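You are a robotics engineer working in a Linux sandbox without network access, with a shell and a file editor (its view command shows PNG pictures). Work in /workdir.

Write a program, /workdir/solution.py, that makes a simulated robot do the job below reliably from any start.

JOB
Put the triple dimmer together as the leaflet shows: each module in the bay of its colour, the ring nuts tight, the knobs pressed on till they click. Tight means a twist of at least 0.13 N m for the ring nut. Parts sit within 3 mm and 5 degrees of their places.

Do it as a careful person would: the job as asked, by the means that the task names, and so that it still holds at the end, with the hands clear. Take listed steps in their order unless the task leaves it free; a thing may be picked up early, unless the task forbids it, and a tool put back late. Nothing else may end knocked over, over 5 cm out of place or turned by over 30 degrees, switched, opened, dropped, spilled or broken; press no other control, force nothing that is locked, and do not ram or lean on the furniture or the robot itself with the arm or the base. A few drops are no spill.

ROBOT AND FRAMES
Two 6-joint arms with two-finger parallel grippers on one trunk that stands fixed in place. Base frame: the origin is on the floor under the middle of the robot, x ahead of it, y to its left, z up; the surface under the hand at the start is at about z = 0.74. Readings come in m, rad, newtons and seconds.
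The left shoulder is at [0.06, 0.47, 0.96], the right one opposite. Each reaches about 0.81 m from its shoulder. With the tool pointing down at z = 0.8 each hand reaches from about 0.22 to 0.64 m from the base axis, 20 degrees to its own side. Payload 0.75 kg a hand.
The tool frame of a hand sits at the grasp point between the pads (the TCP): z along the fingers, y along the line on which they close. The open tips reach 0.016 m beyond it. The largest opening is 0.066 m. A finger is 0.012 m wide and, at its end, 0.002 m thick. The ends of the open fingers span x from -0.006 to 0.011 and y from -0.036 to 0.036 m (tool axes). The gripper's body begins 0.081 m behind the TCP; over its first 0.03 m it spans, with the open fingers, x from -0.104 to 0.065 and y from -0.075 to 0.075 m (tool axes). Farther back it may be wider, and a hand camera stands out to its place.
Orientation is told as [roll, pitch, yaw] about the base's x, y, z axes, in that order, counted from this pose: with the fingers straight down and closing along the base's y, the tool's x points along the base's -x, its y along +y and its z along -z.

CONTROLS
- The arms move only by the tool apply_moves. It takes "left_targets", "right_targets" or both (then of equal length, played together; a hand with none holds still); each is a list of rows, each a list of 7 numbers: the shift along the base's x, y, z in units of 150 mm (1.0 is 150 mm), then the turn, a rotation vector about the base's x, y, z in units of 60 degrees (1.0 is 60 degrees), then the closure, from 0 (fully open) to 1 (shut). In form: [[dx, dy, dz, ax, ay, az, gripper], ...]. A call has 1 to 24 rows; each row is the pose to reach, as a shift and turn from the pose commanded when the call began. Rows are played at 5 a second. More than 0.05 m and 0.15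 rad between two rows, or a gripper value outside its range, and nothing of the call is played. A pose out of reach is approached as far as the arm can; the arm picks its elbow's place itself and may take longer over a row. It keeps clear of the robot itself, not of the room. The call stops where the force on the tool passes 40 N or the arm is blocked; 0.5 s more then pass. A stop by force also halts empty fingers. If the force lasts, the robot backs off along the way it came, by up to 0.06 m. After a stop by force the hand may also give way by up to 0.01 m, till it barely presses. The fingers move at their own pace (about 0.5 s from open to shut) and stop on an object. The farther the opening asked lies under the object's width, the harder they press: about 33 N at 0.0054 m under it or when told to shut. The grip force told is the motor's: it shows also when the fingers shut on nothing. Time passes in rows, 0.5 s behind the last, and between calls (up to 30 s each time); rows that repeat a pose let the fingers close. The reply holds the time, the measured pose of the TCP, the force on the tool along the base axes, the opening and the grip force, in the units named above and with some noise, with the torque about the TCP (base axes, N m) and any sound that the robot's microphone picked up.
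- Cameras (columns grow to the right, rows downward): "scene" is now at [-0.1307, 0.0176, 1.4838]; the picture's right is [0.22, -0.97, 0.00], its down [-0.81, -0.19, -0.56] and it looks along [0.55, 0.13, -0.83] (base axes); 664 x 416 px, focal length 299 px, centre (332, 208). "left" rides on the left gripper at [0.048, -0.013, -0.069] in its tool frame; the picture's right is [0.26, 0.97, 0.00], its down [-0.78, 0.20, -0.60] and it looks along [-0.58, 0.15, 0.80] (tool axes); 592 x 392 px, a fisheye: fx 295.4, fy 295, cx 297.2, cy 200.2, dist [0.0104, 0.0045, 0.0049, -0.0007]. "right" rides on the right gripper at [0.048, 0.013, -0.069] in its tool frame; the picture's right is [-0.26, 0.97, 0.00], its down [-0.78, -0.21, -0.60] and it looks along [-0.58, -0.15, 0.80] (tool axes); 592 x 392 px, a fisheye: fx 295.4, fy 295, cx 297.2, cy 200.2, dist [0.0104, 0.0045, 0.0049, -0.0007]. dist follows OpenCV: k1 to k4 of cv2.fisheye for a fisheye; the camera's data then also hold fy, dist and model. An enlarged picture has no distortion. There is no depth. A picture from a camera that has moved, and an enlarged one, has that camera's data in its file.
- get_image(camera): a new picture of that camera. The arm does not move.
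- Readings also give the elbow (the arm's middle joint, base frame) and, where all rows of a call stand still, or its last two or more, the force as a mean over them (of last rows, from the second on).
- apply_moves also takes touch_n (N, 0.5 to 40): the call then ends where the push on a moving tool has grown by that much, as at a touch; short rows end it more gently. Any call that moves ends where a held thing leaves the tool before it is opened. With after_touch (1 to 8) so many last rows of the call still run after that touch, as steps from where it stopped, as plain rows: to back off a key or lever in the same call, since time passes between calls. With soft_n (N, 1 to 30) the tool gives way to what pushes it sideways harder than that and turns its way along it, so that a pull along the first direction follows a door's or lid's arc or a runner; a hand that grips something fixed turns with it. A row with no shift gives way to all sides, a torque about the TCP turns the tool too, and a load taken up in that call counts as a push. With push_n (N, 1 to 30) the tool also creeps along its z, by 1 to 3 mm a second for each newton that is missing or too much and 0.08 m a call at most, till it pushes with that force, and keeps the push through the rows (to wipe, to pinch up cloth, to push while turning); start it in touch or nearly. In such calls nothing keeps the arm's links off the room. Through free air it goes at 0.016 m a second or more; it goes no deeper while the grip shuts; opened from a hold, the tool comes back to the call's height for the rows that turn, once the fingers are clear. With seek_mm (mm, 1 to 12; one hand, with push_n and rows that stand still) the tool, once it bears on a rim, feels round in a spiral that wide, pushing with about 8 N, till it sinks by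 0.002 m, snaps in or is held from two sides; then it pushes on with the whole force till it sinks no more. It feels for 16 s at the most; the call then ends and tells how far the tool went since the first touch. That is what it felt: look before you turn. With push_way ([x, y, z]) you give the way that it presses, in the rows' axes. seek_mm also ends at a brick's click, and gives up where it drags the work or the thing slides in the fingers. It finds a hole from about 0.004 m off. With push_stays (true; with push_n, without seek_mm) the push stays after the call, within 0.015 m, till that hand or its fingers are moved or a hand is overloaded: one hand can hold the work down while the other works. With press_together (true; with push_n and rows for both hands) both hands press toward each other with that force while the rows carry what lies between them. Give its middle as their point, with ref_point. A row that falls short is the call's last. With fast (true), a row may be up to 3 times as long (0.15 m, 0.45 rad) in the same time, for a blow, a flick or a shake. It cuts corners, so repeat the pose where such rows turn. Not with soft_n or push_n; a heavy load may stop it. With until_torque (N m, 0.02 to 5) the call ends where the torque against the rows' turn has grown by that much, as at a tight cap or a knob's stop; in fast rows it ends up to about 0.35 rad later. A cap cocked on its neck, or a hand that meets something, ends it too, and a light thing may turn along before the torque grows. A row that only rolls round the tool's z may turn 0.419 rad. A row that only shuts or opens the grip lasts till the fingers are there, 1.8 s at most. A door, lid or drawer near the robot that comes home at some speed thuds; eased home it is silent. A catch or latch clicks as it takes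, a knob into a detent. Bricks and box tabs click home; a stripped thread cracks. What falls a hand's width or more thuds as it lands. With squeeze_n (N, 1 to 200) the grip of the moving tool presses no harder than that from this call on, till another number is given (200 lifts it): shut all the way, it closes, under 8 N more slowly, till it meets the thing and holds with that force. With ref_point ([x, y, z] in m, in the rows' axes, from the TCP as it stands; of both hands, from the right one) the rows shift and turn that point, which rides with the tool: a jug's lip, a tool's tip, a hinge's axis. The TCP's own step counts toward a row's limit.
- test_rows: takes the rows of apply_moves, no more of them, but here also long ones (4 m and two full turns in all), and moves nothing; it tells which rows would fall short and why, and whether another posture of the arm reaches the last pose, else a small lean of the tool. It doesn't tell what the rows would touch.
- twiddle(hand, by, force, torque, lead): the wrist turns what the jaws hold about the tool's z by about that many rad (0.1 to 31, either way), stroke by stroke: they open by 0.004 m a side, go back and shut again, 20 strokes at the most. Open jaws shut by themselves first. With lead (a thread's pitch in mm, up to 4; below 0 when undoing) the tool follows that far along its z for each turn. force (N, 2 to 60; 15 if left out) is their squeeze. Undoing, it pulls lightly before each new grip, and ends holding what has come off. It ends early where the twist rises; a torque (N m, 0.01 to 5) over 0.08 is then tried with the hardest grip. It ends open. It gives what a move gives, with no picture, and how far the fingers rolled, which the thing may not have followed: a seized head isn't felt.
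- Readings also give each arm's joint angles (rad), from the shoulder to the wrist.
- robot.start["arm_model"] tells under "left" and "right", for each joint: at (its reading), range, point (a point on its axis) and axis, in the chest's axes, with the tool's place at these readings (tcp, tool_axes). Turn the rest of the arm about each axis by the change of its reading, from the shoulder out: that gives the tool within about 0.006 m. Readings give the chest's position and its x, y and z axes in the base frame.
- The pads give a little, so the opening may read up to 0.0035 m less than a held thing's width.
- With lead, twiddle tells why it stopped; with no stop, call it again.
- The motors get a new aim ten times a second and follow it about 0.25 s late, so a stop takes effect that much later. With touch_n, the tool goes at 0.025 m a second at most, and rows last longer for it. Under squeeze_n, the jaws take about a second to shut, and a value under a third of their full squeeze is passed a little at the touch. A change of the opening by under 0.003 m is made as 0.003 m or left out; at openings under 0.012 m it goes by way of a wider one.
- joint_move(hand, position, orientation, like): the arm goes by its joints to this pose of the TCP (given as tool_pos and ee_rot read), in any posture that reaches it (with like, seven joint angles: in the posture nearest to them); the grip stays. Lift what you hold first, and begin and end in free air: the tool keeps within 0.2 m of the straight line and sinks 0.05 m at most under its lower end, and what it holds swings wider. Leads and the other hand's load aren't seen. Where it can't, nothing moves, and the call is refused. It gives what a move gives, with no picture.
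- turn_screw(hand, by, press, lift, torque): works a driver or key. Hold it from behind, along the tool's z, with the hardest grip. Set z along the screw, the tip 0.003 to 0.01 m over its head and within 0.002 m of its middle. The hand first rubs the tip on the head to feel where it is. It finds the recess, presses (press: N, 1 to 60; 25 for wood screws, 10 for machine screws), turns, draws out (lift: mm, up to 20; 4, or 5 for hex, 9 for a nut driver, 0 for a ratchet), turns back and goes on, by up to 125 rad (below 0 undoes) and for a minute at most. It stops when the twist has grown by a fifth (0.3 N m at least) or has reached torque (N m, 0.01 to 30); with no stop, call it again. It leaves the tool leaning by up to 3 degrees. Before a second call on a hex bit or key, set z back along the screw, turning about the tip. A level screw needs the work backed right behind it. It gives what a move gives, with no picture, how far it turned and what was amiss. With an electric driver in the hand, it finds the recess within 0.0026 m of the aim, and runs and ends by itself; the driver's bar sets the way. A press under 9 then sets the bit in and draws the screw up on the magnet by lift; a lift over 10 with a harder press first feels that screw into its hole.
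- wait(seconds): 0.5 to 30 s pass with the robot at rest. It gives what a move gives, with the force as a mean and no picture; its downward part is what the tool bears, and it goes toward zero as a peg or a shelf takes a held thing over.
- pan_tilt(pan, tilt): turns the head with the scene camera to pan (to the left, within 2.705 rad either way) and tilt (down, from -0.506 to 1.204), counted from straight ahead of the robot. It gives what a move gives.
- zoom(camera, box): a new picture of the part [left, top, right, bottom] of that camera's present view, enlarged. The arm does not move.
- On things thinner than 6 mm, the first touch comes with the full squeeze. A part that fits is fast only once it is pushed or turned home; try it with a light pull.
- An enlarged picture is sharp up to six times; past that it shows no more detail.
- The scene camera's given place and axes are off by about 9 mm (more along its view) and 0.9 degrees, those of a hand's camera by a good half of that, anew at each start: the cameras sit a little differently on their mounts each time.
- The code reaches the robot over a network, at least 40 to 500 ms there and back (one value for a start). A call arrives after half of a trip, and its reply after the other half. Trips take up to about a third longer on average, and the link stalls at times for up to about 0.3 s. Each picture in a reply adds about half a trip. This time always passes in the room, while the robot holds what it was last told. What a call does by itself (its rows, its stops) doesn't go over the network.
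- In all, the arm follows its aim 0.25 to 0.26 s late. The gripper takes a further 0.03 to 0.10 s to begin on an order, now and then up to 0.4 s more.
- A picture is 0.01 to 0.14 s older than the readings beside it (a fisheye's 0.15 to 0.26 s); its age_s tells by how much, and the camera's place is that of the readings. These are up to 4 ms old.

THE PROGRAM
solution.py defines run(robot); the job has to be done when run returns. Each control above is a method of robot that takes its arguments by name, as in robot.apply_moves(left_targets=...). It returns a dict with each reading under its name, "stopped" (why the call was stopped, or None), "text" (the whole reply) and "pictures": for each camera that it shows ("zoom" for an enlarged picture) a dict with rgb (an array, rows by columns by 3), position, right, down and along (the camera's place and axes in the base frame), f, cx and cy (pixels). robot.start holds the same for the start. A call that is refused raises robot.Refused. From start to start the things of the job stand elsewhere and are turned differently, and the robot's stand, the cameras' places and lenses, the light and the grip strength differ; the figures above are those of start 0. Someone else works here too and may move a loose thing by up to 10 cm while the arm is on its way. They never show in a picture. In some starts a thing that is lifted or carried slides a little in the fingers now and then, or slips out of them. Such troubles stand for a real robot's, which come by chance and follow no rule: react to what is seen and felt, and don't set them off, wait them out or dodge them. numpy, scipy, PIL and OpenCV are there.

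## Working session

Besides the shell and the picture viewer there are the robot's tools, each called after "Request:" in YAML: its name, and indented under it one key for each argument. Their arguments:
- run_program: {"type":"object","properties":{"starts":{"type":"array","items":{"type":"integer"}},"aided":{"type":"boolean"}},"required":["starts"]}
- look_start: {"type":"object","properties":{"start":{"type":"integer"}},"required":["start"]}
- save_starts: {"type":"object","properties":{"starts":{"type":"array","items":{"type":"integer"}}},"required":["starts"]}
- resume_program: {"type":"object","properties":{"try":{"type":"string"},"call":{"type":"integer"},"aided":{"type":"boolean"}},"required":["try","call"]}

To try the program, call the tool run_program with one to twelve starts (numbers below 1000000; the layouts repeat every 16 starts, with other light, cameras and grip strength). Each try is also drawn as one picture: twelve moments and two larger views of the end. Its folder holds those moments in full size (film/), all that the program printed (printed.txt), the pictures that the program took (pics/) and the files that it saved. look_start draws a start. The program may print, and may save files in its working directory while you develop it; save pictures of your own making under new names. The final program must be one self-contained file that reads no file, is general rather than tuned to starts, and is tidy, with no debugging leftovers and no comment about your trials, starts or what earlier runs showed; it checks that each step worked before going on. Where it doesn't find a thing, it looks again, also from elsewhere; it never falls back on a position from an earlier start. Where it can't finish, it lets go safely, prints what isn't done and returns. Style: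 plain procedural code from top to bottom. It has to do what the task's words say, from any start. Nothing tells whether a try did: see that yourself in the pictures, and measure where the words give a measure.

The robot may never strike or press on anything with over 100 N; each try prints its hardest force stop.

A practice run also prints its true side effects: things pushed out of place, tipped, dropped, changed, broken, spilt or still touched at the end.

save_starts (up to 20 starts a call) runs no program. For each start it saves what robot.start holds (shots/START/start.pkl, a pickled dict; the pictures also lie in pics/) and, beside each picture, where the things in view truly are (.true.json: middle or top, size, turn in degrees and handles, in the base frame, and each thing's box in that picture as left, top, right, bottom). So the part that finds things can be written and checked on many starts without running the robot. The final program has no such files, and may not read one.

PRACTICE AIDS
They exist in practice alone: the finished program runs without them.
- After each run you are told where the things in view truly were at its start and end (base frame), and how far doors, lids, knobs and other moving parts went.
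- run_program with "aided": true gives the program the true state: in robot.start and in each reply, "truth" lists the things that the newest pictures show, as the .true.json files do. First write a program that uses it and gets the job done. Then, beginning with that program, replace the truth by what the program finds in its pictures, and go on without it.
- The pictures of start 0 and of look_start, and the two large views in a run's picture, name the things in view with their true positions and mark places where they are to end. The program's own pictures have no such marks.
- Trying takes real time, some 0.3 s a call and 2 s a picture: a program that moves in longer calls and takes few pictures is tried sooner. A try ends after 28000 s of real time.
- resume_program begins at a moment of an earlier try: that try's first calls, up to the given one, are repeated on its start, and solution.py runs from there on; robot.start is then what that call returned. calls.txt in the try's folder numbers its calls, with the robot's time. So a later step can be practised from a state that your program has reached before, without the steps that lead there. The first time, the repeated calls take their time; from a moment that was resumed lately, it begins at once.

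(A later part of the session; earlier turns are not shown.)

Request:
run_program:
  starts: [64,65,67,70,71,72,82,86,88,90,93,95]
  aided: true

```text
start 64: the program ran to its end; ended at 686 s after 325 calls; force stops 0; side effects: none; picture: runs/031_start64/film.png
truly, at the start (base frame, m): blue dimmer module middle [0.246, 0.187, 0.753], turned 3.0 degrees; red dimmer module middle [0.543, 0.08, 0.778], turned -127.0 degrees; green dimmer module middle [0.498, 0.312, 0.773], turned -27.0 degrees; insulating shield middle [0.395, -0.255, 0.762], turned -90.0 degrees; brass face plate middle [0.495, -0.255, 0.762], turned -90.0 degrees; ring nut middle [0.551, -0.001, 0.756], turned -134.0 degrees; ring nut middle [0.445, 0.132, 0.756], turned -15.0 degrees; ring nut middle [0.575, 0.283, 0.756], turned -86.0 degrees; brass knob middle [0.497, 0.163, 0.764], turned -170.0 degrees; brass knob middle [0.622, 0.22, 0.754], turned -90.0 degrees; brass knob middle [0.369, 0.254, 0.764], turned -150.0 degrees; dimmer housing middle [0.43, -0.03, 0.767], turned -90.0 degrees; dimmer board middle [0.44, -0.03, 0.75], turned -90.0 degrees; grey t-shirt middle [0.403, 0.498, 0.781], its own corners (two of the hem, then the upper outer ends) [[0.534, 0.497, 0.743], [0.387, 0.474, 0.742], [0.5, 0.602, 0.741], [0.488, 0.431, 0.741]], the middle of its top edge [0.273, 0.523, 0.747], 13% lying open; leaflet middle [0.732, -0.145, 0.873], turned -92.0 degrees
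truly, at the end (base frame, m): blue dimmer module middle [0.43, 0.019, 0.782], turned -90.0 degrees; red dimmer module middle [0.429, -0.031, 0.782], turned -90.0 degrees; green dimmer module middle [0.429, -0.081, 0.782], turned -90.0 degrees; insulating shield middle [0.429, -0.03, 0.783], turned -90.0 degrees; brass face plate middle [0.429, -0.032, 0.786], turned -90.0 degrees; ring nut middle [0.551, -0.001, 0.756], turned -134.0 degrees; ring nut middle [0.445, 0.132, 0.756], turned -15.0 degrees; ring nut middle [0.575, 0.283, 0.756], turned -86.0 degrees; brass knob middle [0.497, 0.163, 0.764], turned -170.0 degrees; brass knob middle [0.622, 0.22, 0.754], turned -90.0 degrees; brass knob middle [0.369, 0.254, 0.764], turned -150.0 degrees; grey t-shirt middle [0.403, 0.498, 0.781], its own corners (two of the hem, then the upper outer ends) [[0.534, 0.497, 0.743], [0.387, 0.474, 0.742], [0.5, 0.602, 0.741], [0.488, 0.431, 0.741]], the middle of its top edge [0.273, 0.523, 0.747], 13% lying open
The dimmer is put together.

start 65: the program ran to its end; ended at 709 s after 315 calls; force stops 0; side effects: none; picture: runs/031_start65/film.png
truly, at the start (base frame, m): blue dimmer module middle [0.611, 0.279, 0.773], turned -81.0 degrees; red dimmer module middle [0.391, 0.254, 0.778], turned -110.0 degrees; green dimmer module middle [0.569, 0.101, 0.778], turned -131.0 degrees; insulating shield middle [0.395, -0.205, 0.762], turned -90.0 degrees; brass face plate middle [0.495, -0.205, 0.762], turned -90.0 degrees; ring nut middle [0.575, 0.321, 0.756], turned -84.0 degrees; ring nut middle [0.373, 0.153, 0.756], turned -103.0 degrees; ring nut middle [0.563, 0.16, 0.756], turned 124.0 degrees; brass knob middle [0.445, 0.178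, 0.764], turned -85.0 degrees; brass knob middle [0.584, 0.017, 0.764], turned 4.0 degrees; brass knob middle [0.306, -0.11, 0.764], turned 168.0 degrees; dimmer housing middle [0.43, 0.02, 0.767], turned -90.0 degrees; dimmer board middle [0.44, 0.02, 0.75], turned -90.0 degrees
truly, at the end (base frame, m): blue dimmer module middle [0.43, 0.07, 0.782], turned -90.0 degrees; red dimmer module middle [0.43, 0.02, 0.782], turned -90.0 degrees; green dimmer module middle [0.43, -0.03, 0.782], turned -90.0 degrees; insulating shield middle [0.429, 0.02, 0.783], turned -90.0 degrees; brass face plate middle [0.43, 0.021, 0.786], turned -90.0 degrees; ring nut middle [0.575, 0.321, 0.756], turned -84.0 degrees; ring nut middle [0.373, 0.153, 0.756], turned -103.0 degrees; ring nut middle [0.563, 0.16, 0.756], turned 124.0 degrees; brass knob middle [0.445, 0.178, 0.764], turned -85.0 degrees; brass knob middle [0.584, 0.017, 0.764], turned 4.0 degrees; brass knob middle [0.235, -0.111, 0.752], turned 16.0 degrees; grey t-shirt middle [0.403, 0.548, 0.781], its own corners (two of the hem, then the upper outer ends) [[0.534, 0.547, 0.743], [0.387, 0.524, 0.742], [0.5, 0.652, 0.741], [0.488, 0.481, 0.741]], the middle of its top edge [0.273, 0.573, 0.747], 13% lying open
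The dimmer is put together.

start 67: the program ran to its end; ended at 1531 s after 607 calls; force stops 0; side effects: none; picture: runs/031_start67/film.png
truly, at the start (base frame, m): blue dimmer module middle [0.308, 0.093, 0.778], turned 31.0 degrees; red dimmer module middle [0.462, 0.087, 0.778], turned -86.0 degrees; green dimmer module middle [0.514, 0.332, 0.753], turned -178.0 degrees; insulating shield middle [0.395, -0.255, 0.762], turned -90.0 degrees; brass face plate middle [0.495, -0.255, 0.762], turned -90.0 degrees; ring nut middle [0.574, 0.234, 0.756], turned -170.0 degrees; ring nut middle [0.578, 0.013, 0.756], turned -163.0 degrees; ring nut middle [0.573, 0.115, 0.756], turned 95.0 degrees; brass knob middle [0.549, 0.074, 0.764], turned -174.0 degrees; brass knob middle [0.309, 0.354, 0.752], turned -41.0 degrees; brass knob middle [0.545, 0.159, 0.764], turned -92.0 degrees; dimmer housing middle [0.43, -0.03, 0.767], turned -90.0 degrees; dimmer board middle [0.44, -0.03, 0.75], turned -90.0 degrees; grey t-shirt middle [0.403, 0.498, 0.781], its own corners (two of the hem, then the upper outer ends) [[0.534, 0.497, 0.743], [0.387, 0.474, 0.742], [0.5, 0.602, 0.741], [0.488, 0.431, 0.741]], the middle of its top edge [0.273, 0.523, 0.747], 13% lying open
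truly, at the end (base frame, m): blue dimmer module middle [0.436, 0.02, 0.789], turned 90.0 degrees; red dimmer module middle [0.429, -0.03, 0.782], turned -90.0 degrees; green dimmer module middle [0.43, -0.08, 0.782], turned -89.0 degrees; insulating shield middle [0.395, -0.255, 0.762], turned -90.0 degrees; brass face plate middle [0.495, -0.255, 0.762], turned -90.0 degrees; ring nut middle [0.574, 0.234, 0.756], turned -170.0 degrees; ring nut middle [0.578, 0.013, 0.756], turned -163.0 degrees; ring nut middle [0.573, 0.115, 0.756], turned 95.0 degrees; brass knob middle [0.549, 0.074, 0.764], turned -174.0 degrees; brass knob middle [0.309, 0.354, 0.752], turned -41.0 degrees; brass knob middle [0.545, 0.159, 0.764], turned -92.0 degrees; grey t-shirt middle [0.403, 0.498, 0.781], its own corners (two of the hem, then the upper outer ends) [[0.534, 0.497, 0.743], [0.387, 0.474, 0.742], [0.5, 0.602, 0.741], [0.488, 0.431, 0.741]], the middle of its top edge [0.273, 0.523, 0.747], 13% lying open

start 70: the program ran to its end; ended at 1647 s after 635 calls; force stops 0; side effects: none; picture: runs/031_start70/film.png
truly, at the start (base frame, m): blue dimmer module middle [0.644, 0.201, 0.778], turned 178.0 degrees; red dimmer module middle [0.676, 0.064, 0.778], turned -174.0 degrees; green dimmer module middle [0.581, 0.388, 0.753], turned 2.0 degrees; insulating shield middle [0.495, -0.205, 0.762], turned -90.0 degrees; brass face plate middle [0.595, -0.205, 0.762], turned -90.0 degrees; ring nut middle [0.58, 0.19, 0.756], turned 156.0 degrees; ring nut middle [0.512, 0.2, 0.756], turned 172.0 degrees; brass knob middle [0.362, 0.236, 0.754], turned -86.0 degrees; brass knob middle [0.581, 0.266, 0.764], turned 4.0 degrees; brass knob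 middle [0.512, 0.159, 0.764], turned 175.0 degrees; grey t-shirt middle [0.503, 0.548, 0.781], its own corners (two of the hem, then the upper outer ends) [[0.634, 0.547, 0.743], [0.487, 0.524, 0.742], [0.6, 0.652, 0.741], [0.588, 0.481, 0.741]], the middle of its top edge [0.373, 0.573, 0.747], 13% lying open; dimmer housing middle [0.53, 0.02, 0.767], turned -90.0 degrees; dimmer board middle [0.54, 0.02, 0.75], turned -90.0 degrees
truly, at the end (base frame, m): blue dimmer module middle [0.529, 0.069, 0.782], turned 90.0 degrees; red dimmer module middle [0.529, 0.02, 0.782], turned -90.0 degrees; green dimmer module middle [0.544, -0.045, 0.785], turned 90.0 degrees; insulating shield middle [0.495, -0.205, 0.762], turned -90.0 degrees; brass face plate middle [0.595, -0.205, 0.762], turned -90.0 degrees; ring nut middle [0.58, 0.19, 0.756], turned 157.0 degrees; ring nut middle [0.512, 0.2, 0.756], turned 172.0 degrees; ring nut middle [0.589, 0.139, 0.756], turned 102.0 degrees; brass knob middle [0.362, 0.236, 0.754], turned -86.0 degrees; brass knob middle [0.512, 0.303, 0.764], turned 17.0 degrees; brass knob middle [0.512, 0.159, 0.764], turned 175.0 degrees; grey t-shirt middle [0.503, 0.548, 0.781], its own corners (two of the hem, then the upper outer ends) [[0.634, 0.547, 0.743], [0.487, 0.524, 0.742], [0.6, 0.652, 0.741], [0.588, 0.481, 0.741]], the middle of its top edge [0.373, 0.573, 0.747], 13% lying open; primer spray can middle [0.055, 0.788, 0.987], turned -16.0 degrees

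start 71: the program ran to its end; ended at 1112 s after 366 calls; force stops 0; side effects: none; picture: runs/031_start71/film.png
truly, at the start (base frame, m): blue dimmer module middle [0.505, 0.029, 0.778], turned 64.0 degrees; red dimmer module middle [0.421, 0.091, 0.778], turned -102.0 degrees; green dimmer module middle [0.313, 0.129, 0.778], turned 48.0 degrees; insulating shield middle [0.395, -0.255, 0.762], turned -90.0 degrees; brass face plate middle [0.495, -0.255, 0.762], turned -90.0 degrees; ring nut middle [0.367, 0.253, 0.756], turned -164.0 degrees; ring nut middle [0.327, 0.216, 0.756], turned 160.0 degrees; ring nut middle [0.487, 0.075, 0.756], turned 108.0 degrees; brass knob middle [0.508, 0.196, 0.764], turned 75.0 degrees; brass knob middle [0.517, -0.05, 0.764], turned -58.0 degrees; brass knob middle [0.56, 0.09, 0.764], turned -82.0 degrees; dimmer housing middle [0.43, -0.03, 0.767], turned -90.0 degrees; dimmer board middle [0.44, -0.03, 0.75], turned -90.0 degrees; grey t-shirt middle [0.403, 0.498, 0.781], its own corners (two of the hem, then the upper outer ends) [[0.534, 0.497, 0.743], [0.387, 0.474, 0.742], [0.5, 0.602, 0.741], [0.488, 0.431, 0.741]], the middle of its top edge [0.273, 0.523, 0.747], 13% lying open
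truly, at the end (base frame, m): blue dimmer module middle [0.429, 0.02, 0.782], turned 90.0 degrees; red dimmer module middle [0.429, -0.03, 0.782], turned -90.0 degrees; green dimmer module middle [0.429, -0.08, 0.782], turned 90.0 degrees; insulating shield middle [0.429, -0.03, 0.783], turned 90.0 degrees; brass face plate middle [0.488, -0.072, 0.757], turned -90.0 degrees; ring nut middle [0.367, 0.253, 0.756], turned -164.0 degrees; ring nut middle [0.327, 0.216, 0.756], turned 160.0 degrees; ring nut middle [0.487, 0.075, 0.756], turned 108.0 degrees; brass knob middle [0.508, 0.196, 0.764], turned 75.0 degrees; brass knob middle [0.532, -0.05, 0.764], turned -53.0 degrees; brass knob middle [0.56, 0.09, 0.764], turned -82.0 degrees; grey t-shirt middle [0.403, 0.498, 0.781], its own corners (two of the hem, then the upper outer ends) [[0.534, 0.497, 0.743], [0.387, 0.474, 0.742], [0.5, 0.602, 0.741], [0.488, 0.431, 0.741]], the middle of its top edge [0.273, 0.523, 0.747], 13% lying open
Not done: face plate, ring nuts, knobs

start 72: the program ran to its end; ended at 713 s after 325 calls; force stops 0; side effects: none; picture: runs/031_start72/film.png
truly, at the start (base frame, m): blue dimmer module middle [0.655, 0.156, 0.778], turned 100.0 degrees; red dimmer module middle [0.447, 0.231, 0.778], turned -76.0 degrees; green dimmer module middle [0.572, 0.276, 0.778], turned 178.0 degrees; insulating shield middle [0.495, -0.255, 0.762], turned -90.0 degrees; brass face plate middle [0.595, -0.255, 0.762], turned -90.0 degrees; ring nut middle [0.416, 0.186, 0.756], turned 73.0 degrees; ring nut middle [0.616, 0.301, 0.744], turned -21.0 degrees; ring nut middle [0.626, -0.125, 0.756], turned 73.0 degrees; brass knob middle [0.518, 0.254, 0.764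], turned -65.0 degrees; brass knob middle [0.504, 0.19, 0.764], turned 69.0 degrees; brass knob middle [0.433, 0.139, 0.764], turned -69.0 degrees; dimmer housing middle [0.53, -0.03, 0.767], turned -90.0 degrees; grey t-shirt middle [0.503, 0.498, 0.781], its own corners (two of the hem, then the upper outer ends) [[0.634, 0.497, 0.743], [0.487, 0.474, 0.742], [0.6, 0.602, 0.741], [0.588, 0.431, 0.741]], the middle of its top edge [0.373, 0.523, 0.747], 13% lying open; dimmer board middle [0.54, -0.03, 0.75], turned -90.0 degrees
truly, at the end (base frame, m): blue dimmer module middle [0.529, 0.02, 0.782], turned 90.0 degrees; red dimmer module middle [0.529, -0.03, 0.782], turned 90.0 degrees; green dimmer module middle [0.529, -0.08, 0.782], turned 90.0 degrees; insulating shield middle [0.528, -0.029, 0.783], turned -90.0 degrees; brass face plate middle [0.53, -0.03, 0.786], turned -90.0 degrees; ring nut middle [0.416, 0.186, 0.756], turned 73.0 degrees; ring nut middle [0.616, 0.301, 0.744], turned -21.0 degrees; brass knob middle [0.518, 0.254, 0.764], turned -65.0 degrees; brass knob middle [0.504, 0.19, 0.764], turned 69.0 degrees; brass knob middle [0.433, 0.139, 0.764], turned -69.0 degrees; grey t-shirt middle [0.503, 0.498, 0.781], its own corners (two of the hem, then the upper outer ends) [[0.634, 0.497, 0.743], [0.487, 0.474, 0.742], [0.6, 0.602, 0.741], [0.588, 0.431, 0.741]], the middle of its top edge [0.373, 0.523, 0.747], 13% lying open
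The dimmer is put together.

start 82: the program ran to its end; ended at 665 s after 307 calls; force stops 0; side effects: none; picture: runs/031_start82/film.png
truly, at the start (base frame, m): blue dimmer module middle [0.613, 0.254, 0.778], turned 82.0 degrees; red dimmer module middle [0.506, 0.247, 0.778], turned -152.0 degrees; green dimmer module middle [0.574, 0.071, 0.778], turned -50.0 degrees; insulating shield middle [0.445, -0.205, 0.762], turned -90.0 degrees; brass face plate middle [0.545, -0.205, 0.762], turned -90.0 degrees; ring nut middle [0.377, 0.352, 0.75], turned -178.0 degrees; ring nut middle [0.543, -0.022, 0.756], turned 52.0 degrees; ring nut middle [0.452, 0.184, 0.756], turned 114.0 degrees; brass knob middle [0.398, 0.164, 0.764], turned 135.0 degrees; brass knob middle [0.5, 0.368, 0.754], turned -6.0 degrees; brass knob middle [0.341, 0.23, 0.764], turned 29.0 degrees; dimmer housing middle [0.48, 0.02, 0.767], turned -90.0 degrees; dimmer board middle [0.49, 0.02, 0.75], turned -90.0 degrees
truly, at the end (base frame, m): blue dimmer module middle [0.481, 0.071, 0.782], turned 90.0 degrees; red dimmer module middle [0.481, 0.021, 0.782], turned -90.0 degrees; green dimmer module middle [0.48, -0.029, 0.782], turned -90.0 degrees; insulating shield middle [0.48, 0.021, 0.783], turned -91.0 degrees; brass face plate middle [0.48, 0.021, 0.786], turned -91.0 degrees; ring nut middle [0.377, 0.352, 0.75], turned -178.0 degrees; ring nut middle [0.537, -0.019, 0.756], turned 34.0 degrees; ring nut middle [0.452, 0.184, 0.756], turned 114.0 degrees; brass knob middle [0.398, 0.164, 0.764], turned 135.0 degrees; brass knob middle [0.5, 0.368, 0.754], turned -6.0 degrees; brass knob middle [0.341, 0.23, 0.764], turned 29.0 degrees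; grey t-shirt middle [0.453, 0.548, 0.781], its own corners (two of the hem, then the upper outer ends) [[0.584, 0.547, 0.743], [0.437, 0.524, 0.742], [0.55, 0.652, 0.741], [0.538, 0.481, 0.741]], the middle of its top edge [0.323, 0.573, 0.747], 13% lying open
The dimmer is put together.

start 86: the program ran to its end; ended at 804 s after 366 calls; force stops 0; side effects: none; picture: runs/031_start86/film.png
truly, at the start (base frame, m): blue dimmer module middle [0.644, 0.201, 0.778], turned 178.0 degrees; red dimmer module middle [0.676, 0.064, 0.778], turned -174.0 degrees; green dimmer module middle [0.581, 0.389, 0.753], turned 2.0 degrees; insulating shield middle [0.495, -0.205, 0.762], turned -90.0 degrees; brass face plate middle [0.595, -0.205, 0.762], turned -90.0 degrees; ring nut middle [0.58, 0.19, 0.756], turned 157.0 degrees; ring nut middle [0.512, 0.2, 0.756], turned 172.0 degrees; ring nut middle [0.589, 0.139, 0.756], turned 102.0 degrees; brass knob middle [0.362, 0.236, 0.754], turned -86.0 degrees; brass knob middle [0.581, 0.266, 0.764], turned 4.0 degrees; brass knob middle [0.512, 0.159, 0.764], turned 175.0 degrees; dimmer housing middle [0.53, 0.02, 0.767], turned -90.0 degrees; dimmer board middle [0.54, 0.02, 0.75], turned -90.0 degrees; grey t-shirt middle [0.502, 0.548, 0.781], its own corners (two of the hem, then the upper outer ends) [[0.634, 0.547, 0.743], [0.487, 0.524, 0.742], [0.599, 0.653, 0.741], [0.587, 0.482, 0.741]], the middle of its top edge [0.373, 0.573, 0.747], 13% lying open
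truly, at the end (base frame, m): blue dimmer module middle [0.531, 0.071, 0.782], turned 90.0 degrees; red dimmer module middle [0.53, 0.021, 0.782], turned -90.0 degrees; green dimmer module middle [0.53, -0.029, 0.782], turned 90.0 degrees; insulating shield middle [0.53, 0.022, 0.783], turned -90.0 degrees; brass face plate middle [0.531, 0.021, 0.786], turned -90.0 degrees; ring nut middle [0.58, 0.19, 0.756], turned 157.0 degrees; ring nut middle [0.512, 0.2, 0.756], turned 172.0 degrees; ring nut middle [0.589, 0.139, 0.756], turned 102.0 degrees; brass knob middle [0.362, 0.236, 0.754], turned -86.0 degrees; brass knob middle [0.581, 0.266, 0.764], turned 4.0 degrees; brass knob middle [0.512, 0.159, 0.764], turned 175.0 degrees; grey t-shirt middle [0.502, 0.548, 0.781], its own corners (two of the hem, then the upper outer ends) [[0.634, 0.547, 0.743], [0.487, 0.524, 0.742], [0.599, 0.653, 0.741], [0.587, 0.482, 0.741]], the middle of its top edge [0.373, 0.573, 0.747], 13% lying open
The dimmer is put together.

start 88: the program ran to its end; ended at 1019 s after 436 calls; force stops 0; side effects: none; picture: runs/031_start88/film.png
truly, at the start (base frame, m): blue dimmer module middle [0.655, 0.156, 0.778], turned 100.0 degrees; red dimmer module middle [0.447, 0.231, 0.778], turned -76.0 degrees; green dimmer module middle [0.572, 0.276, 0.778], turned 178.0 degrees; insulating shield middle [0.495, -0.255, 0.762], turned -90.0 degrees; brass face plate middle [0.595, -0.255, 0.762], turned -90.0 degrees; ring nut middle [0.416, 0.186, 0.756], turned 73.0 degrees; ring nut middle [0.616, 0.301, 0.744], turned -20.0 degrees; ring nut middle [0.626, -0.125, 0.756], turned 73.0 degrees; brass knob middle [0.518, 0.254, 0.764], turned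 -65.0 degrees; brass knob middle [0.504, 0.19, 0.764], turned 69.0 degrees; brass knob middle [0.433, 0.139, 0.764], turned -69.0 degrees; grey t-shirt middle [0.502, 0.498, 0.781], its own corners (two of the hem, then the upper outer ends) [[0.634, 0.497, 0.743], [0.487, 0.474, 0.742], [0.599, 0.603, 0.741], [0.587, 0.432, 0.741]], the middle of its top edge [0.373, 0.523, 0.747], 13% lying open; dimmer housing middle [0.53, -0.03, 0.767], turned -90.0 degrees; dimmer board middle [0.54, -0.03, 0.75], turned -90.0 degrees
truly, at the end (base frame, m): blue dimmer module middle [0.529, 0.021, 0.782], turned 90.0 degrees; red dimmer module middle [0.529, -0.029, 0.782], turned 90.0 degrees; green dimmer module middle [0.529, -0.079, 0.782], turned 90.0 degrees; insulating shield middle [0.529, -0.029, 0.783], turned -91.0 degrees; brass face plate middle [0.588, -0.077, 0.757], turned -91.0 degrees; ring nut middle [0.416, 0.186, 0.756], turned 73.0 degrees; ring nut middle [0.616, 0.301, 0.744], turned -20.0 degrees; ring nut middle [0.627, -0.125, 0.756], turned 73.0 degrees; brass knob middle [0.518, 0.254, 0.764], turned -65.0 degrees; brass knob middle [0.504, 0.19, 0.764], turned 69.0 degrees; brass knob middle [0.433, 0.139, 0.764], turned -69.0 degrees; grey t-shirt middle [0.502, 0.498, 0.781], its own corners (two of the hem, then the upper outer ends) [[0.634, 0.497, 0.743], [0.487, 0.474, 0.742], [0.599, 0.603, 0.741], [0.587, 0.432, 0.741]], the middle of its top edge [0.373, 0.523, 0.747], 13% lying open; primer spray can middle [0.055, 0.738, 0.987], turned -16.0 degrees
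Not done: face plate, ring nuts, knobs

start 90: the program ran to its end; ended at 939 s after 372 calls; force stops 0; side effects: none; picture: runs/031_start90/film.png
truly, at the start (base frame, m): blue dimmer module middle [0.497, -0.082, 0.778], turned 41.0 degrees; red dimmer module middle [0.473, 0.116, 0.778], turned 178.0 degrees; green dimmer module middle [0.302, 0.177, 0.778], turned -5.0 degrees; insulating shield middle [0.395, -0.255, 0.762], turned -90.0 degrees; brass face plate middle [0.495, -0.255, 0.762], turned -90.0 degrees; ring nut middle [0.487, 0.297, 0.75], turned 117.0 degrees; ring nut middle [0.436, 0.232, 0.756], turned -107.0 degrees; ring nut middle [0.368, 0.207, 0.756], turned -79.0 degrees; brass knob middle [0.61, 0.032, 0.754], turned 94.0 degrees; brass knob middle [0.548, 0.086, 0.764], turned -26.0 degrees; brass knob middle [0.384, 0.13, 0.764], turned -134.0 degrees; dimmer housing middle [0.43, -0.03, 0.767], turned -90.0 degrees; dimmer board middle [0.44, -0.03, 0.75], turned -90.0 degrees; grey t-shirt middle [0.402, 0.498, 0.781], its own corners (two of the hem, then the upper outer ends) [[0.534, 0.497, 0.743], [0.387, 0.474, 0.742], [0.499, 0.603, 0.741], [0.487, 0.432, 0.741]], the middle of its top edge [0.273, 0.523, 0.747], 13% lying open
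truly, at the end (base frame, m): blue dimmer module middle [0.429, 0.02, 0.782], turned 90.0 degrees; red dimmer module middle [0.429, -0.03, 0.782], turned 90.0 degrees; green dimmer module middle [0.429, -0.08, 0.782], turned 90.0 degrees; insulating shield middle [0.43, -0.03, 0.783], turned 90.0 degrees; brass face plate middle [0.43, -0.03, 0.786], turned -90.0 degrees; ring nut middle [0.487, 0.297, 0.75], turned 117.0 degrees; ring nut middle [0.436, 0.232, 0.756], turned -107.0 degrees; ring nut middle [0.368, 0.207, 0.756], turned -79.0 degrees; brass knob middle [0.61, 0.032, 0.754], turned 94.0 degrees; brass knob middle [0.548, 0.086, 0.764], turned -26.0 degrees; brass knob middle [0.384, 0.13, 0.764], turned -134.0 degrees; grey t-shirt middle [0.402, 0.498, 0.781], its own corners (two of the hem, then the upper outer ends) [[0.534, 0.497, 0.743], [0.387, 0.474, 0.742], [0.499, 0.603, 0.741], [0.487, 0.432, 0.741]], the middle of its top edge [0.273, 0.523, 0.747], 13% lying open
The dimmer is put together.

start 93: the program ran to its end; ended at 794 s after 348 calls; force stops 0; side effects: none; picture: runs/031_start93/film.png
truly, at the start (base frame, m): blue dimmer module middle [0.532, 0.21, 0.778], turned 18.0 degrees; red dimmer module middle [0.537, 0.383, 0.753], turned 166.0 degrees; green dimmer module middle [0.464, 0.085, 0.778], turned 125.0 degrees; insulating shield middle [0.345, -0.205, 0.762], turned -90.0 degrees; brass face plate middle [0.445, -0.205, 0.762], turned -90.0 degrees; ring nut middle [0.482, 0.135, 0.756], turned -117.0 degrees; ring nut middle [0.548, 0.037, 0.75], turned 153.0 degrees; brass knob middle [0.327, 0.163, 0.764], turned 11.0 degrees; brass knob middle [0.389, 0.306, 0.764], turned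 -135.0 degrees; brass knob middle [0.448, -0.011, 0.764], turned 25.0 degrees; dimmer housing middle [0.38, 0.02, 0.767], turned -90.0 degrees; dimmer board middle [0.39, 0.02, 0.75], turned -90.0 degrees; leaflet middle [0.696, -0.086, 0.873], turned -96.0 degrees; grey t-shirt middle [0.352, 0.548, 0.781], its own corners (two of the hem, then the upper outer ends) [[0.484, 0.547, 0.743], [0.337, 0.524, 0.742], [0.449, 0.653, 0.741], [0.437, 0.481, 0.741]], the middle of its top edge [0.223, 0.573, 0.747], 13% lying open
truly, at the end (base frame, m): blue dimmer module middle [0.379, 0.07, 0.782], turned -90.0 degrees; red dimmer module middle [0.379, 0.02, 0.782], turned 90.0 degrees; green dimmer module middle [0.379, -0.03, 0.782], turned 90.0 degrees; insulating shield middle [0.379, 0.02, 0.783], turned 89.0 degrees; brass face plate middle [0.379, 0.02, 0.786], turned -90.0 degrees; ring nut middle [0.482, 0.135, 0.756], turned -117.0 degrees; ring nut middle [0.538, 0.085, 0.756], turned -80.0 degrees; ring nut middle [0.548, 0.037, 0.75], turned 154.0 degrees; brass knob middle [0.327, 0.163, 0.764], turned 11.0 degrees; brass knob middle [0.389, 0.306, 0.764], turned -135.0 degrees; brass knob middle [0.476, 0.024, 0.764], turned 41.0 degrees; grey t-shirt middle [0.352, 0.548, 0.781], its own corners (two of the hem, then the upper outer ends) [[0.484, 0.547, 0.743], [0.337, 0.524, 0.742], [0.449, 0.653, 0.741], [0.437, 0.481, 0.741]], the middle of its top edge [0.223, 0.573, 0.747], 13% lying open
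The dimmer is put together.

start 95: the program ran to its end; ended at 883 s after 415 calls; force stops 0; side effects: none; picture: runs/031_start95/film.png
truly, at the start (base frame, m): blue dimmer module middle [0.449, 0.115, 0.778], turned -31.0 degrees; red dimmer module middle [0.562, 0.081, 0.778], turned -13.0 degrees; green dimmer module middle [0.29, 0.34, 0.753], turned -145.0 degrees; insulating shield middle [0.395, -0.255, 0.762], turned -90.0 degrees; brass face plate middle [0.495, -0.255, 0.762], turned -90.0 degrees; ring nut middle [0.443, 0.164, 0.756], turned -84.0 degrees; ring nut middle [0.574, 0.288, 0.756], turned 43.0 degrees; ring nut middle [0.294, 0.217, 0.756], turned -174.0 degrees; brass knob middle [0.36, 0.214, 0.764], turned -41.0 degrees; brass knob middle [0.568, 0.177, 0.764], turned -122.0 degrees; brass knob middle [0.509, 0.0, 0.764], turned -60.0 degrees; dimmer housing middle [0.43, -0.03, 0.767], turned -90.0 degrees; dimmer board middle [0.44, -0.03, 0.75], turned -90.0 degrees; grey t-shirt middle [0.403, 0.498, 0.781], its own corners (two of the hem, then the upper outer ends) [[0.534, 0.497, 0.743], [0.387, 0.474, 0.742], [0.5, 0.602, 0.741], [0.488, 0.431, 0.741]], the middle of its top edge [0.273, 0.523, 0.747], 13% lying open
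truly, at the end (base frame, m): blue dimmer module middle [0.43, 0.021, 0.782], turned -90.0 degrees; red dimmer module middle [0.43, -0.029, 0.782], turned -90.0 degrees; green dimmer module middle [0.43, -0.079, 0.782], turned 90.0 degrees; insulating shield middle [0.43, -0.03, 0.783], turned -90.0 degrees; brass face plate middle [0.43, -0.029, 0.786], turned -90.0 degrees; ring nut middle [0.443, 0.164, 0.756], turned -84.0 degrees; ring nut middle [0.574, 0.288, 0.756], turned 42.0 degrees; ring nut middle [0.294, 0.217, 0.756], turned -174.0 degrees; brass knob middle [0.36, 0.214, 0.764], turned -41.0 degrees; brass knob middle [0.568, 0.177, 0.764], turned -122.0 degrees; brass knob middle [0.536, 0.001, 0.764], turned -61.0 degrees; grey t-shirt middle [0.403, 0.498, 0.781], its own corners (two of the hem, then the upper outer ends) [[0.534, 0.497, 0.743], [0.387, 0.474, 0.742], [0.5, 0.602, 0.741], [0.488, 0.431, 0.741]], the middle of its top edge [0.273, 0.523, 0.747], 13% lying open
The dimmer is put together.
```

```bash
cd /workdir; for s in 64 65 72 82 86 90 93 95; do echo "== $s"; grep -h "INJECT\|DRAG\|dragged\|NONE\|SETBACK\|held up\|STOP\|LATE" runs/031_start$s/log.txt | cut -c1-150 | tr '\n' '|' ; echo; done; for s in 67 70; do echo "== $s"; grep -h "INJECT\|DRAG\|dragged\|PLAN\|SETBACK\|held up\|STOP\|LATE\|inspect\|on housing\|sits\|LOST\|TRUTH" runs/031_start$s/log.txt | cut -c1-190 | awk '/INJECT/{f=1} f' | head -32; done
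```

```text
== 64
  272   held up [ 0.7 -2.3 16.6]|  434 INJECT drop shield 0.15 [-19, -192, 77]|  450 SETBACK|  504   held up [ 0.8  1.1 10.5]|  554 INJECT drop face plate 0.9 [11, -22, 77]|  564 SETBACK|  589 PLAN face plate NONE|  589 DRAG face plate right [66, -21, 21] [91, -89, 18] lean 10.0|  613   dragged [89, -80, 20] [7.6, 6.9, 0.4]|  615 SETBACK|
== 65
  232 INJECT drop red 1.0 [-2, 0, 47]|  243 SETBACK|  443 INJECT drop shield 0.5 [-15, -110, 77]|  454 SETBACK|  486 PLAN shield NONE|  486 DRAG shield right [-11, -115, 20] [-7, -150, 18] lean 0.0|  503   dragged [-7, -145, 19] [5.4, 6.1, 1.5]|  505 SETBACK|  536 PLAN shield NONE|  536 DRAG shield right [-6, -123, 18] [-87, -130, 18] lean 0.0|  554   dragged [-81, -129, 19] [5.2, 4.7, 2.4]|  556 SETBACK|  652 INJECT drop face plate 1.0 [-1, 0, 73]|  663 SETBACK|
== 72
  439 INJECT drop shield 0.65 [7, -81, 76]|  450 SETBACK|  626 INJECT drop face plate 0.3 [57, -158, 77]|  636 SETBACK|
== 82
  405 INJECT drop shield 0.4 [0, -135, 77]|  416 SETBACK|  522 INJECT drop face plate 0.6 [40, -91, 77]|  533 SETBACK|  566 PLAN face plate NONE|  566 DRAG face plate right [62, -90, 24] [109, -92, 19] lean 30.0|  584   dragged [104, -85, 19] [-9.1, -5.6, 3.6]|  585 SETBACK|
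== 86
  596 INJECT drop shield 0.7 [6, -70, 74]|  607 SETBACK|  717 INJECT drop face plate 0.4 [50, -138, 76]|  728 SETBACK|
== 90
  474 INJECT drop shield 0.55 [5, -97, 77]|  486 SETBACK|  519 PLAN shield NONE|  519 DRAG shield right [5, -115, 20] [-107, -150, 18] lean 0.0|  541   dragged [-104, -148, 19] [3.5, 4.8, 2.3]|  543 SETBACK|  654 INJECT drop face plate 0.95 [4, -11, 78]|  666 SETBACK|  774 PLAN face plate NONE|  774 DRAG face plate right [49, -9, 34] [111, -69, 18] lean 10.0|  795   dragged [104, -57, 18] [-8.3, -3.6, 5.8]|  797 SETBACK|  828 PLAN face plate NONE|  828 DRAG face plate right [58, -14, 21] [110, -70, 18] lean 20.0|  849   dragged [102, -58, 19] [-6.5, -2.3, 2.8]|  851 SETBACK|
== 93
  476 INJECT drop shield 0.85 [1, -31, 78]|  487 SETBACK|  539 PLAN shield NONE|  539 DRAG shield right [28, -39, 49] [130, -50, 18] lean 20.0|  558   dragged [126, -40, 25] [-6.6, -4.1, 7.3]|  560 SETBACK|  647   held up [ 1.3 -1.5 11.5]|  704 INJECT drop face plate 0.5 [52, -108, 78]|  714 SETBACK|
== 95
  465 SETBACK|  554 INJECT drop shield 0.25 [-13, -170, 78]|  568 SETBACK|  655 INJECT drop face plate 0.75 [30, -54, 78]|  665 SETBACK|  752 PLAN face plate NONE|  752 DRAG face plate right [50, -49, 34] [91, -89, 18] lean 10.0|  772   dragged [89, -77, 22] [-6.1, -2.4, 7.6]|  774 SETBACK|  798 PLAN face plate NONE|  798 DRAG face plate right [64, -56, 21] [91, -89, 18] lean 10.0|  817   dragged [91, -83, 20] [-3.3, -0.1, 5.7]|  819 SETBACK|
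== 67
  288 INJECT drop blue 0.93 [-6, 51, 52]
  296   LOST blue 0.0
  300 SETBACK
  306    #42 blue on housing q 0.67 
  306 TRUTH blue [6, 50, 37] 90.0/48; red [-1, 0, 30] -90.0/0
  331 inspect #47 blue left 2 q 0.40 merit 2 rival -6 at [ 9.4 67.9  8.6] moved [ 12.1  -3.  -22.2] tilt 89.7
  340 inspect #49 blue left 3 q 0.32 merit -12 rival -57 at [ 9.8 72.7 14.5] moved [ 12.5   1.8 -16.2] tilt 88.5
  340 SETBACK
  353    #55 blue on housing q 0.61 
  353 TRUTH blue [6, 50, 37] 90.0/48; red [-1, 0, 30] -90.0/0
  381 inspect #60 blue left 2 q 0.43 merit 10 rival 3 at [-16.5  54.8  29.4] moved [ 3.6  4.7 -0.7] tilt 90.5
  390 inspect #62 blue left 3 q 0.45 merit 16 rival -13 at [-16.6  49.4  21.3] moved [ 3.4 -0.7 -8.8] tilt 89.7
  390   sits blue [-16.7  12.4  18.3] 89.7 -0.3
  390 PLAN blue NONE
  390 TRUTH blue [6, 50, 37] 90.0/48; red [-1, 0, 30] -90.0/0; dimmer housing [0, 0, 15] -90.0/0
  413 inspect #65 green left 2 q 0.58 merit 31 rival 12 at [ 81.6 348.7   2.2] moved [-0.4 -1.1  2.8] tilt 90.3
  413   sits green [ 78.8 386.   -0.8] 90.3 12.1
  413 PLAN green left STAGED w44 lean 0>0 cost 3.9 to [11, 287, 13] tilt 90
  459 TRUTH blue [6, 50, 37] 90.0/48; red [-1, 0, 30] -90.0/0; dimmer housing [0, 0, 15] -90.0/0
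  474 inspect #70 green left 2 q 0.45 merit 17 rival 6 at [  0.2 280.9  13.7] moved [ 0.2 -0.2  1.3] tilt 87.6
  486 inspect #72 green left 3 q 0.52 merit 48 rival 2 at [  0.5 280.9  13. ] moved [ 0.4 -0.2  0.6] tilt 90.1
  486   sits green [ 11.7 337.4  10. ] 90.1 -49.5
  486 PLAN green left STAGED w10 lean 40>50 cost 2.9 to [-100, -20, 0] tilt 0
  528 TRUTH blue [6, 50, 37] 90.0/48; red [-1, 0, 30] -90.0/0; dimmer housing [0, 0, 15] -90.0/0
  551 inspect #78 green right 2 q 0.66 merit 97 rival 11 at [-99.3 -20.9  11.5] moved [ 0.6 -0.7 -1.3] tilt 0.1
  551   sits green [-99.3  29.1  -3. ] 0.0 49.8
  551 PLAN green right final w10 lean 0>0 cost 1.0 to [0, -50, 3] tilt 0
  590   sits green [ 0.   0.5 -0.2] 0.4 0.6
  590 TRUTH blue [6, 50, 37] 90.0/48; red [-1, 0, 30] -90.0/0; green [0, -50, 30] -89.0/0; dimmer housing [0, 0, 15] -90.0/0
  607 inspect #85 blue left 2 q 0.37 merit -2 rival -13 at [-13.2  54.8  16. ] moved [ 3.5  5.3 -5.3] tilt 99.6
  615 inspect #87 blue left 3 q 0.26 merit -16 rival -34 at [-12.2  49.8  22.8] moved [4.4 0.3 1.5] tilt 89.9
  615 SETBACK
== 70
  414 INJECT drop green 0.85 [-15, -50, 52]
  422   LOST green 0.0
  425 SETBACK
  432    #52 green on housing q 0.42 
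  432 TRUTH blue [-1, 49, 30] 90.0/0; green [14, -65, 33] 90.0/77
  464 inspect #57 red left 2 q 0.62 merit 82 rival 26 at [146.3  43.5  13.3] moved [ 3.  -0.4 -2.4] tilt 0.5
  464   sits red [146.3  43.5  -3. ] 0.0 56.9
  464 PLAN red left STAGED w10 lean 50>50 cost 4.6 to [-100, -20, 0] tilt 0
  502 TRUTH blue [-1, 49, 30] 90.0/0; green [14, -65, 33] 90.0/77; dimmer housing [0, -1, 15] -90.0/0
  529 inspect #62 red right 2 q 0.70 merit 93 rival 16 at [-100.   -21.1   12.2] moved [ 0.2 -0.9  0.4] tilt 0.2
  529   sits red [-100.   -21.1   -3. ] 0.0 49.7
  529 PLAN red left final w10 lean 25>25 cost 1.7 to [0, 0, 3] tilt 0
  577   sits red [ 0.6 -0.7  0. ] 0.4 -0.3
  577 TRUTH blue [-1, 49, 30] 90.0/0; red [-1, 0, 30] -90.0/0; green [14, -65, 33] 90.0/77; dimmer housing [-1, 0, 15] -90.0/0
  585    #72 green on housing q 0.46 
  790 TRUTH blue [-1, 49, 30] 90.0/0; red [-1, 0, 30] -90.0/0; green [14, -65, 33] 90.0/77; dimmer housing [-1, 0, 15] -90.0/0
  796    #94 green on housing q 0.47 
 1001 TRUTH blue [-1, 49, 30] 90.0/0; red [-1, 0, 30] -90.0/0; green [14, -65, 33] 90.0/77; dimmer housing [-1, 0, 15] -90.0/0
 1006    #116 green on housing q 0.46 
 1211 TRUTH blue [-1, 49, 30] 90.0/0; red [-1, 0, 30] -90.0/0; green [14, -65, 33] 90.0/77; dimmer housing [-1, 0, 15] -90.0/0
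 1217    #138 green on housing q 0.46 
 1421 TRUTH blue [-1, 49, 30] 90.0/0; red [-1, 0, 30] -90.0/0; green [14, -65, 33] 90.0/77; dimmer housing [-1, 0, 15] -90.0/0
 1426    #160 green on housing q 0.46 
 1631 TRUTH blue [-1, 49, 30] 90.0/0; red [-1, 0, 30] -90.0/0; green [14, -65, 33] 90.0/77; dimmer housing [-1, 0, 15] -90.0/0
 1637    #182 green on housing q 0.46 
 1637 LATE
 1637 TRUTH blue [-1, 49, 30] 90.0/0; red [-1, 0, 30] -90.0/0; green [14, -65, 33] 90.0/77
```

```bash
cd /workdir && for s in 71 88; do echo "== $s"; grep -h "INJECT\|DRAG\|dragged\|PLAN\|SETBACK\|held up\|STOP\|LATE\|inspect\|face plate\|sits\|LOST\|TRUTH" runs/031_start$s/log.txt | cut -c1-170 | awk '/INJECT drop face/{f=1} f' | head -42; done
```

```text
== 71
  468 INJECT drop face plate 0.8 [21, -44, 76]
  475   LOST face plate 0.0
  478 SETBACK
  484    #73 face plate 0.60 q 0.91 
  484 parts #74 face plate [57, -42, 6] 7; knob [100, -20, 15] 0; knob [129, 120, 13] 0; knob [77, 226, 14] 3; nut [-64, 283, 4] 0; nut [-104, 246, 4] 0; nut [56, 105, 4]
  484 TRUTH blue [-1, 50, 30] 90.0/0; red [-1, 0, 30] -90.0/0; green [-1, -50, 30] 90.0/0; insulating shield [-1, 0, 31] 90.0/0
  503 inspect #78 face plate right 2 q 0.79 merit 157 rival -99 at [ 57.7 -41.7   4.2] moved [ 0.7  0.1 -1.3] tilt 6.6
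  503   sits face plate [ 57.6 -41.6 -29.2] 6.6 -0.1
  503 PLAN face plate NONE
  503 TRUTH blue [-1, 50, 30] 90.0/0; red [-1, 0, 30] -90.0/0; green [-1, -50, 30] 90.0/0; insulating shield [-1, 0, 31] 90.0/0; dimmer housing [-1, 0, 15] -90.0/0
  522 inspect #80 face plate right 2 q 0.72 merit 120 rival -99 at [ 58.  -41.6   4.2] moved [ 0.3  0.1 -0. ] tilt 6.6
  522   sits face plate [ 57.8 -41.6 -29.3] 6.6 -0.5
  522 PLAN face plate NONE
  522 TRUTH blue [-1, 50, 30] 90.0/0; red [-1, 0, 30] -90.0/0; green [-1, -50, 30] 90.0/0; insulating shield [-1, 0, 31] 90.0/0; dimmer housing [-1, 0, 15] -90.0/0
  547 inspect #82 face plate right 2 q 0.68 merit 104 rival -99 at [ 57.7 -41.5   4.2] moved [-0.4  0.1 -0.1] tilt 5.0
  547   sits face plate [ 57.5 -41.5 -29.3] 5.0 -0.2
  547 PLAN face plate NONE
  547 TRUTH blue [-1, 50, 30] 90.0/0; red [-1, 0, 30] -90.0/0; green [-1, -50, 30] 90.0/0; insulating shield [-1, 0, 31] 90.0/0; dimmer housing [-1, 0, 15] -90.0/0
  574 inspect #84 face plate right 2 q 0.73 merit 121 rival -99 at [ 57.9 -41.2   4. ] moved [ 0.2  0.3 -0.2] tilt 6.7
  574   sits face plate [ 57.7 -41.2 -29.5] 6.7 -0.4
  574 PLAN face plate NONE
  574 TRUTH blue [-1, 50, 30] 90.0/0; red [-1, 0, 30] -90.0/0; green [-1, -50, 30] 90.0/0; insulating shield [-1, 0, 31] 90.0/0; dimmer housing [-1, 0, 15] -90.0/0
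  602 inspect #86 face plate right 2 q 0.73 merit 123 rival -99 at [ 57.9 -41.6   4.4] moved [ 0.  -0.4  0.4] tilt 6.9
  602   sits face plate [ 57.7 -41.6 -29.1] 6.9 -0.4
  602 PLAN face plate NONE
  602 TRUTH blue [-1, 50, 30] 90.0/0; red [-1, 0, 30] -90.0/0; green [-1, -50, 30] 90.0/0; insulating shield [-1, 0, 31] 90.0/0; dimmer housing [-1, 0, 15] -90.0/0
  631 inspect #88 face plate right 2 q 0.71 merit 115 rival -99 at [ 58.  -42.    3.8] moved [ 0.1 -0.4 -0.5] tilt 6.5
  631   sits face plate [ 57.9 -42.  -29.7] 6.5 -0.4
  631 PLAN face plate NONE
  631 TRUTH blue [-1, 50, 30] 90.0/0; red [-1, 0, 30] -90.0/0; green [-1, -50, 30] 90.0/0; insulating shield [-1, 0, 31] 90.0/0; dimmer housing [-1, 0, 15] -90.0/0
  657 inspect #90 face plate right 2 q 0.74 merit 126 rival -99 at [ 58.  -41.6   4.4] moved [-0.   0.5  0.5] tilt 6.9
  657   sits face plate [ 57.8 -41.6 -29.1] 6.9 -0.3
  657 PLAN face plate NONE
  657 TRUTH blue [-1, 50, 30] 90.0/0; red [-1, 0, 30] -90.0/0; green [-1, -50, 30] 90.0/0; insulating shield [-1, 0, 31] 90.0/0; dimmer housing [-1, 0, 15] -90.0/0
  682 inspect #92 face plate right 2 q 0.70 merit 112 rival -99 at [ 57.9 -41.9   3.8] moved [-0.1 -0.3 -0.5] tilt 6.6
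  682   sits face plate [ 57.7 -41.9 -29.7] 6.6 -0.3
  682 PLAN face plate NONE
  682 TRUTH blue [-1, 50, 30] 90.0/0; red [-1, 0, 30] -90.0/0; green [-1, -50, 30] 90.0/0; insulating shield [-1, 0, 31] 90.0/0; dimmer housing [-1, 0, 15] -90.0/0
  709 inspect #94 face plate right 2 q 0.71 merit 115 rival -99 at [ 58.  -41.7   4.3] moved [0.1 0.2 0.5] tilt 6.7
  709   sits face plate [ 57.9 -41.7 -29.2] 6.7 -0.4
  709 PLAN face plate NONE
  709 TRUTH blue [-1, 50, 30] 90.0/0; red [-1, 0, 30] -90.0/0; green [-1, -50, 30] 90.0/0; insulating shield [-1, 0, 31] 90.0/0; dimmer housing [-1, 0, 15] -90.0/0
== 88
  552 INJECT drop face plate 0.8 [18, -46, 76]
  559   LOST face plate 0.0
  562 SETBACK
  567    #76 face plate 0.62 q 0.90 
  567 parts #77 face plate [58, -47, 5] 6; knob [-14, 284, 14] 5; knob [-28, 220, 13] 3; knob [-99, 169, 13] 0; nut [98, -96, 3] 0; nut [-114, 216, 3] 1; nut [86, 331, -8
  567 TRUTH blue [-1, 51, 30] 90.0/0; red [-1, 1, 30] 90.0/0; green [-1, -49, 30] 90.0/0; insulating shield [-1, 1, 31] -91.0/0
  591 inspect #81 face plate right 2 q 0.79 merit 150 rival -99 at [ 58.3 -46.6   4.9] moved [ 0.5  0.3 -0.3] tilt 6.8
  591   sits face plate [ 58.1 -46.6 -28.6] 6.8 -1.5
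  591 PLAN face plate NONE
  591 TRUTH blue [-1, 51, 30] 90.0/0; red [-1, 1, 30] 90.0/0; green [-1, -49, 30] 90.0/0; insulating shield [-1, 1, 31] -91.0/0; dimmer housing [-1, 1, 15] -90.0/0
  610 inspect #83 face plate right 2 q 0.80 merit 152 rival -99 at [ 58.4 -46.6   5.1] moved [ 0.  -0.   0.3] tilt 7.0
  610   sits face plate [ 58.2 -46.6 -28.3] 7.0 -1.4
  610 PLAN face plate NONE
  610 TRUTH blue [-1, 51, 30] 90.0/0; red [-1, 1, 30] 90.0/0; green [-1, -49, 30] 90.0/0; insulating shield [-1, 1, 31] -91.0/0; dimmer housing [-1, 1, 15] -90.0/0
  629 inspect #85 face plate right 2 q 0.80 merit 153 rival -99 at [ 58.4 -46.8   4.5] moved [ 0.1 -0.2 -0.6] tilt 6.8
  629   sits face plate [ 58.3 -46.8 -29. ] 6.8 -1.3
  629 PLAN face plate NONE
  629 TRUTH blue [-1, 51, 30] 90.0/0; red [-1, 1, 30] 90.0/0; green [-1, -49, 30] 90.0/0; insulating shield [-1, 1, 31] -91.0/0; dimmer housing [-1, 1, 15] -90.0/0
  649 inspect #87 face plate right 2 q 0.81 merit 155 rival -99 at [ 58.4 -46.8   4.7] moved [-0.1  0.   0.2] tilt 6.7
  649   sits face plate [ 58.2 -46.8 -28.8] 6.7 -1.3
  649 PLAN face plate NONE
  649 TRUTH blue [-1, 51, 30] 90.0/0; red [-1, 1, 30] 90.0/0; green [-1, -49, 30] 90.0/0; insulating shield [-1, 1, 31] -91.0/0; dimmer housing [-1, 1, 15] -90.0/0
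  668 inspect #89 face plate right 2 q 0.80 merit 153 rival -99 at [ 58.3 -46.8   4.5] moved [-0.1  0.  -0.2] tilt 6.8
  668   sits face plate [ 58.1 -46.8 -29. ] 6.8 -1.3
  668 PLAN face plate NONE
  668 TRUTH blue [-1, 51, 30] 90.0/0; red [-1, 1, 30] 90.0/0; green [-1, -49, 30] 90.0/0; insulating shield [-1, 1, 31] -91.0/0; dimmer housing [-1, 1, 15] -90.0/0
  687 inspect #91 face plate right 2 q 0.82 merit 158 rival -99 at [ 58.4 -46.5   4.3] moved [ 0.1  0.3 -0.2] tilt 6.8
  687   sits face plate [ 58.3 -46.5 -29.2] 6.8 -1.4
  687 PLAN face plate NONE
  687 TRUTH blue [-1, 51, 30] 90.0/0; red [-1, 1, 30] 90.0/0; green [-1, -49, 30] 90.0/0; insulating shield [-1, 1, 31] -91.0/0; dimmer housing [-1, 1, 15] -90.0/0
  707 inspect #93 face plate right 2 q 0.81 merit 156 rival -99 at [ 58.5 -46.6   4.6] moved [ 0.  -0.1  0.4] tilt 6.7
  707   sits face plate [ 58.3 -46.6 -28.9] 6.7 -1.4
  707 PLAN face plate NONE
  707 TRUTH blue [-1, 51, 30] 90.0/0; red [-1, 1, 30] 90.0/0; green [-1, -49, 30] 90.0/0; insulating shield [-1, 1, 31] -91.0/0; dimmer housing [-1, 1, 15] -90.0/0
  726 inspect #95 face plate right 2 q 0.81 merit 155 rival -99 at [ 58.5 -46.7   4.1] moved [ 0.  -0.1 -0.6] tilt 6.5
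  726   sits face plate [ 58.3 -46.7 -29.4] 6.5 -1.3
  726 PLAN face plate NONE
  726 TRUTH blue [-1, 51, 30] 90.0/0; red [-1, 1, 30] 90.0/0; green [-1, -49, 30] 90.0/0; insulating shield [-1, 1, 31] -91.0/0; dimmer housing [-1, 1, 15] -90.0/0
  744 inspect #97 face plate right 2 q 0.80 merit 154 rival -99 at [ 58.5 -46.6   4.8] moved [-0.   0.1  0.7] tilt 6.8
  744   sits face plate [ 58.3 -46.6 -28.7] 6.8 -1.4
  744 PLAN face plate NONE
  744 TRUTH blue [-1, 51, 30] 90.0/0; red [-1, 1, 30] 90.0/0; green [-1, -49, 30] 90.0/0; insulating shield [-1, 1, 31] -91.0/0; dimmer housing [-1, 1, 15] -90.0/0
```

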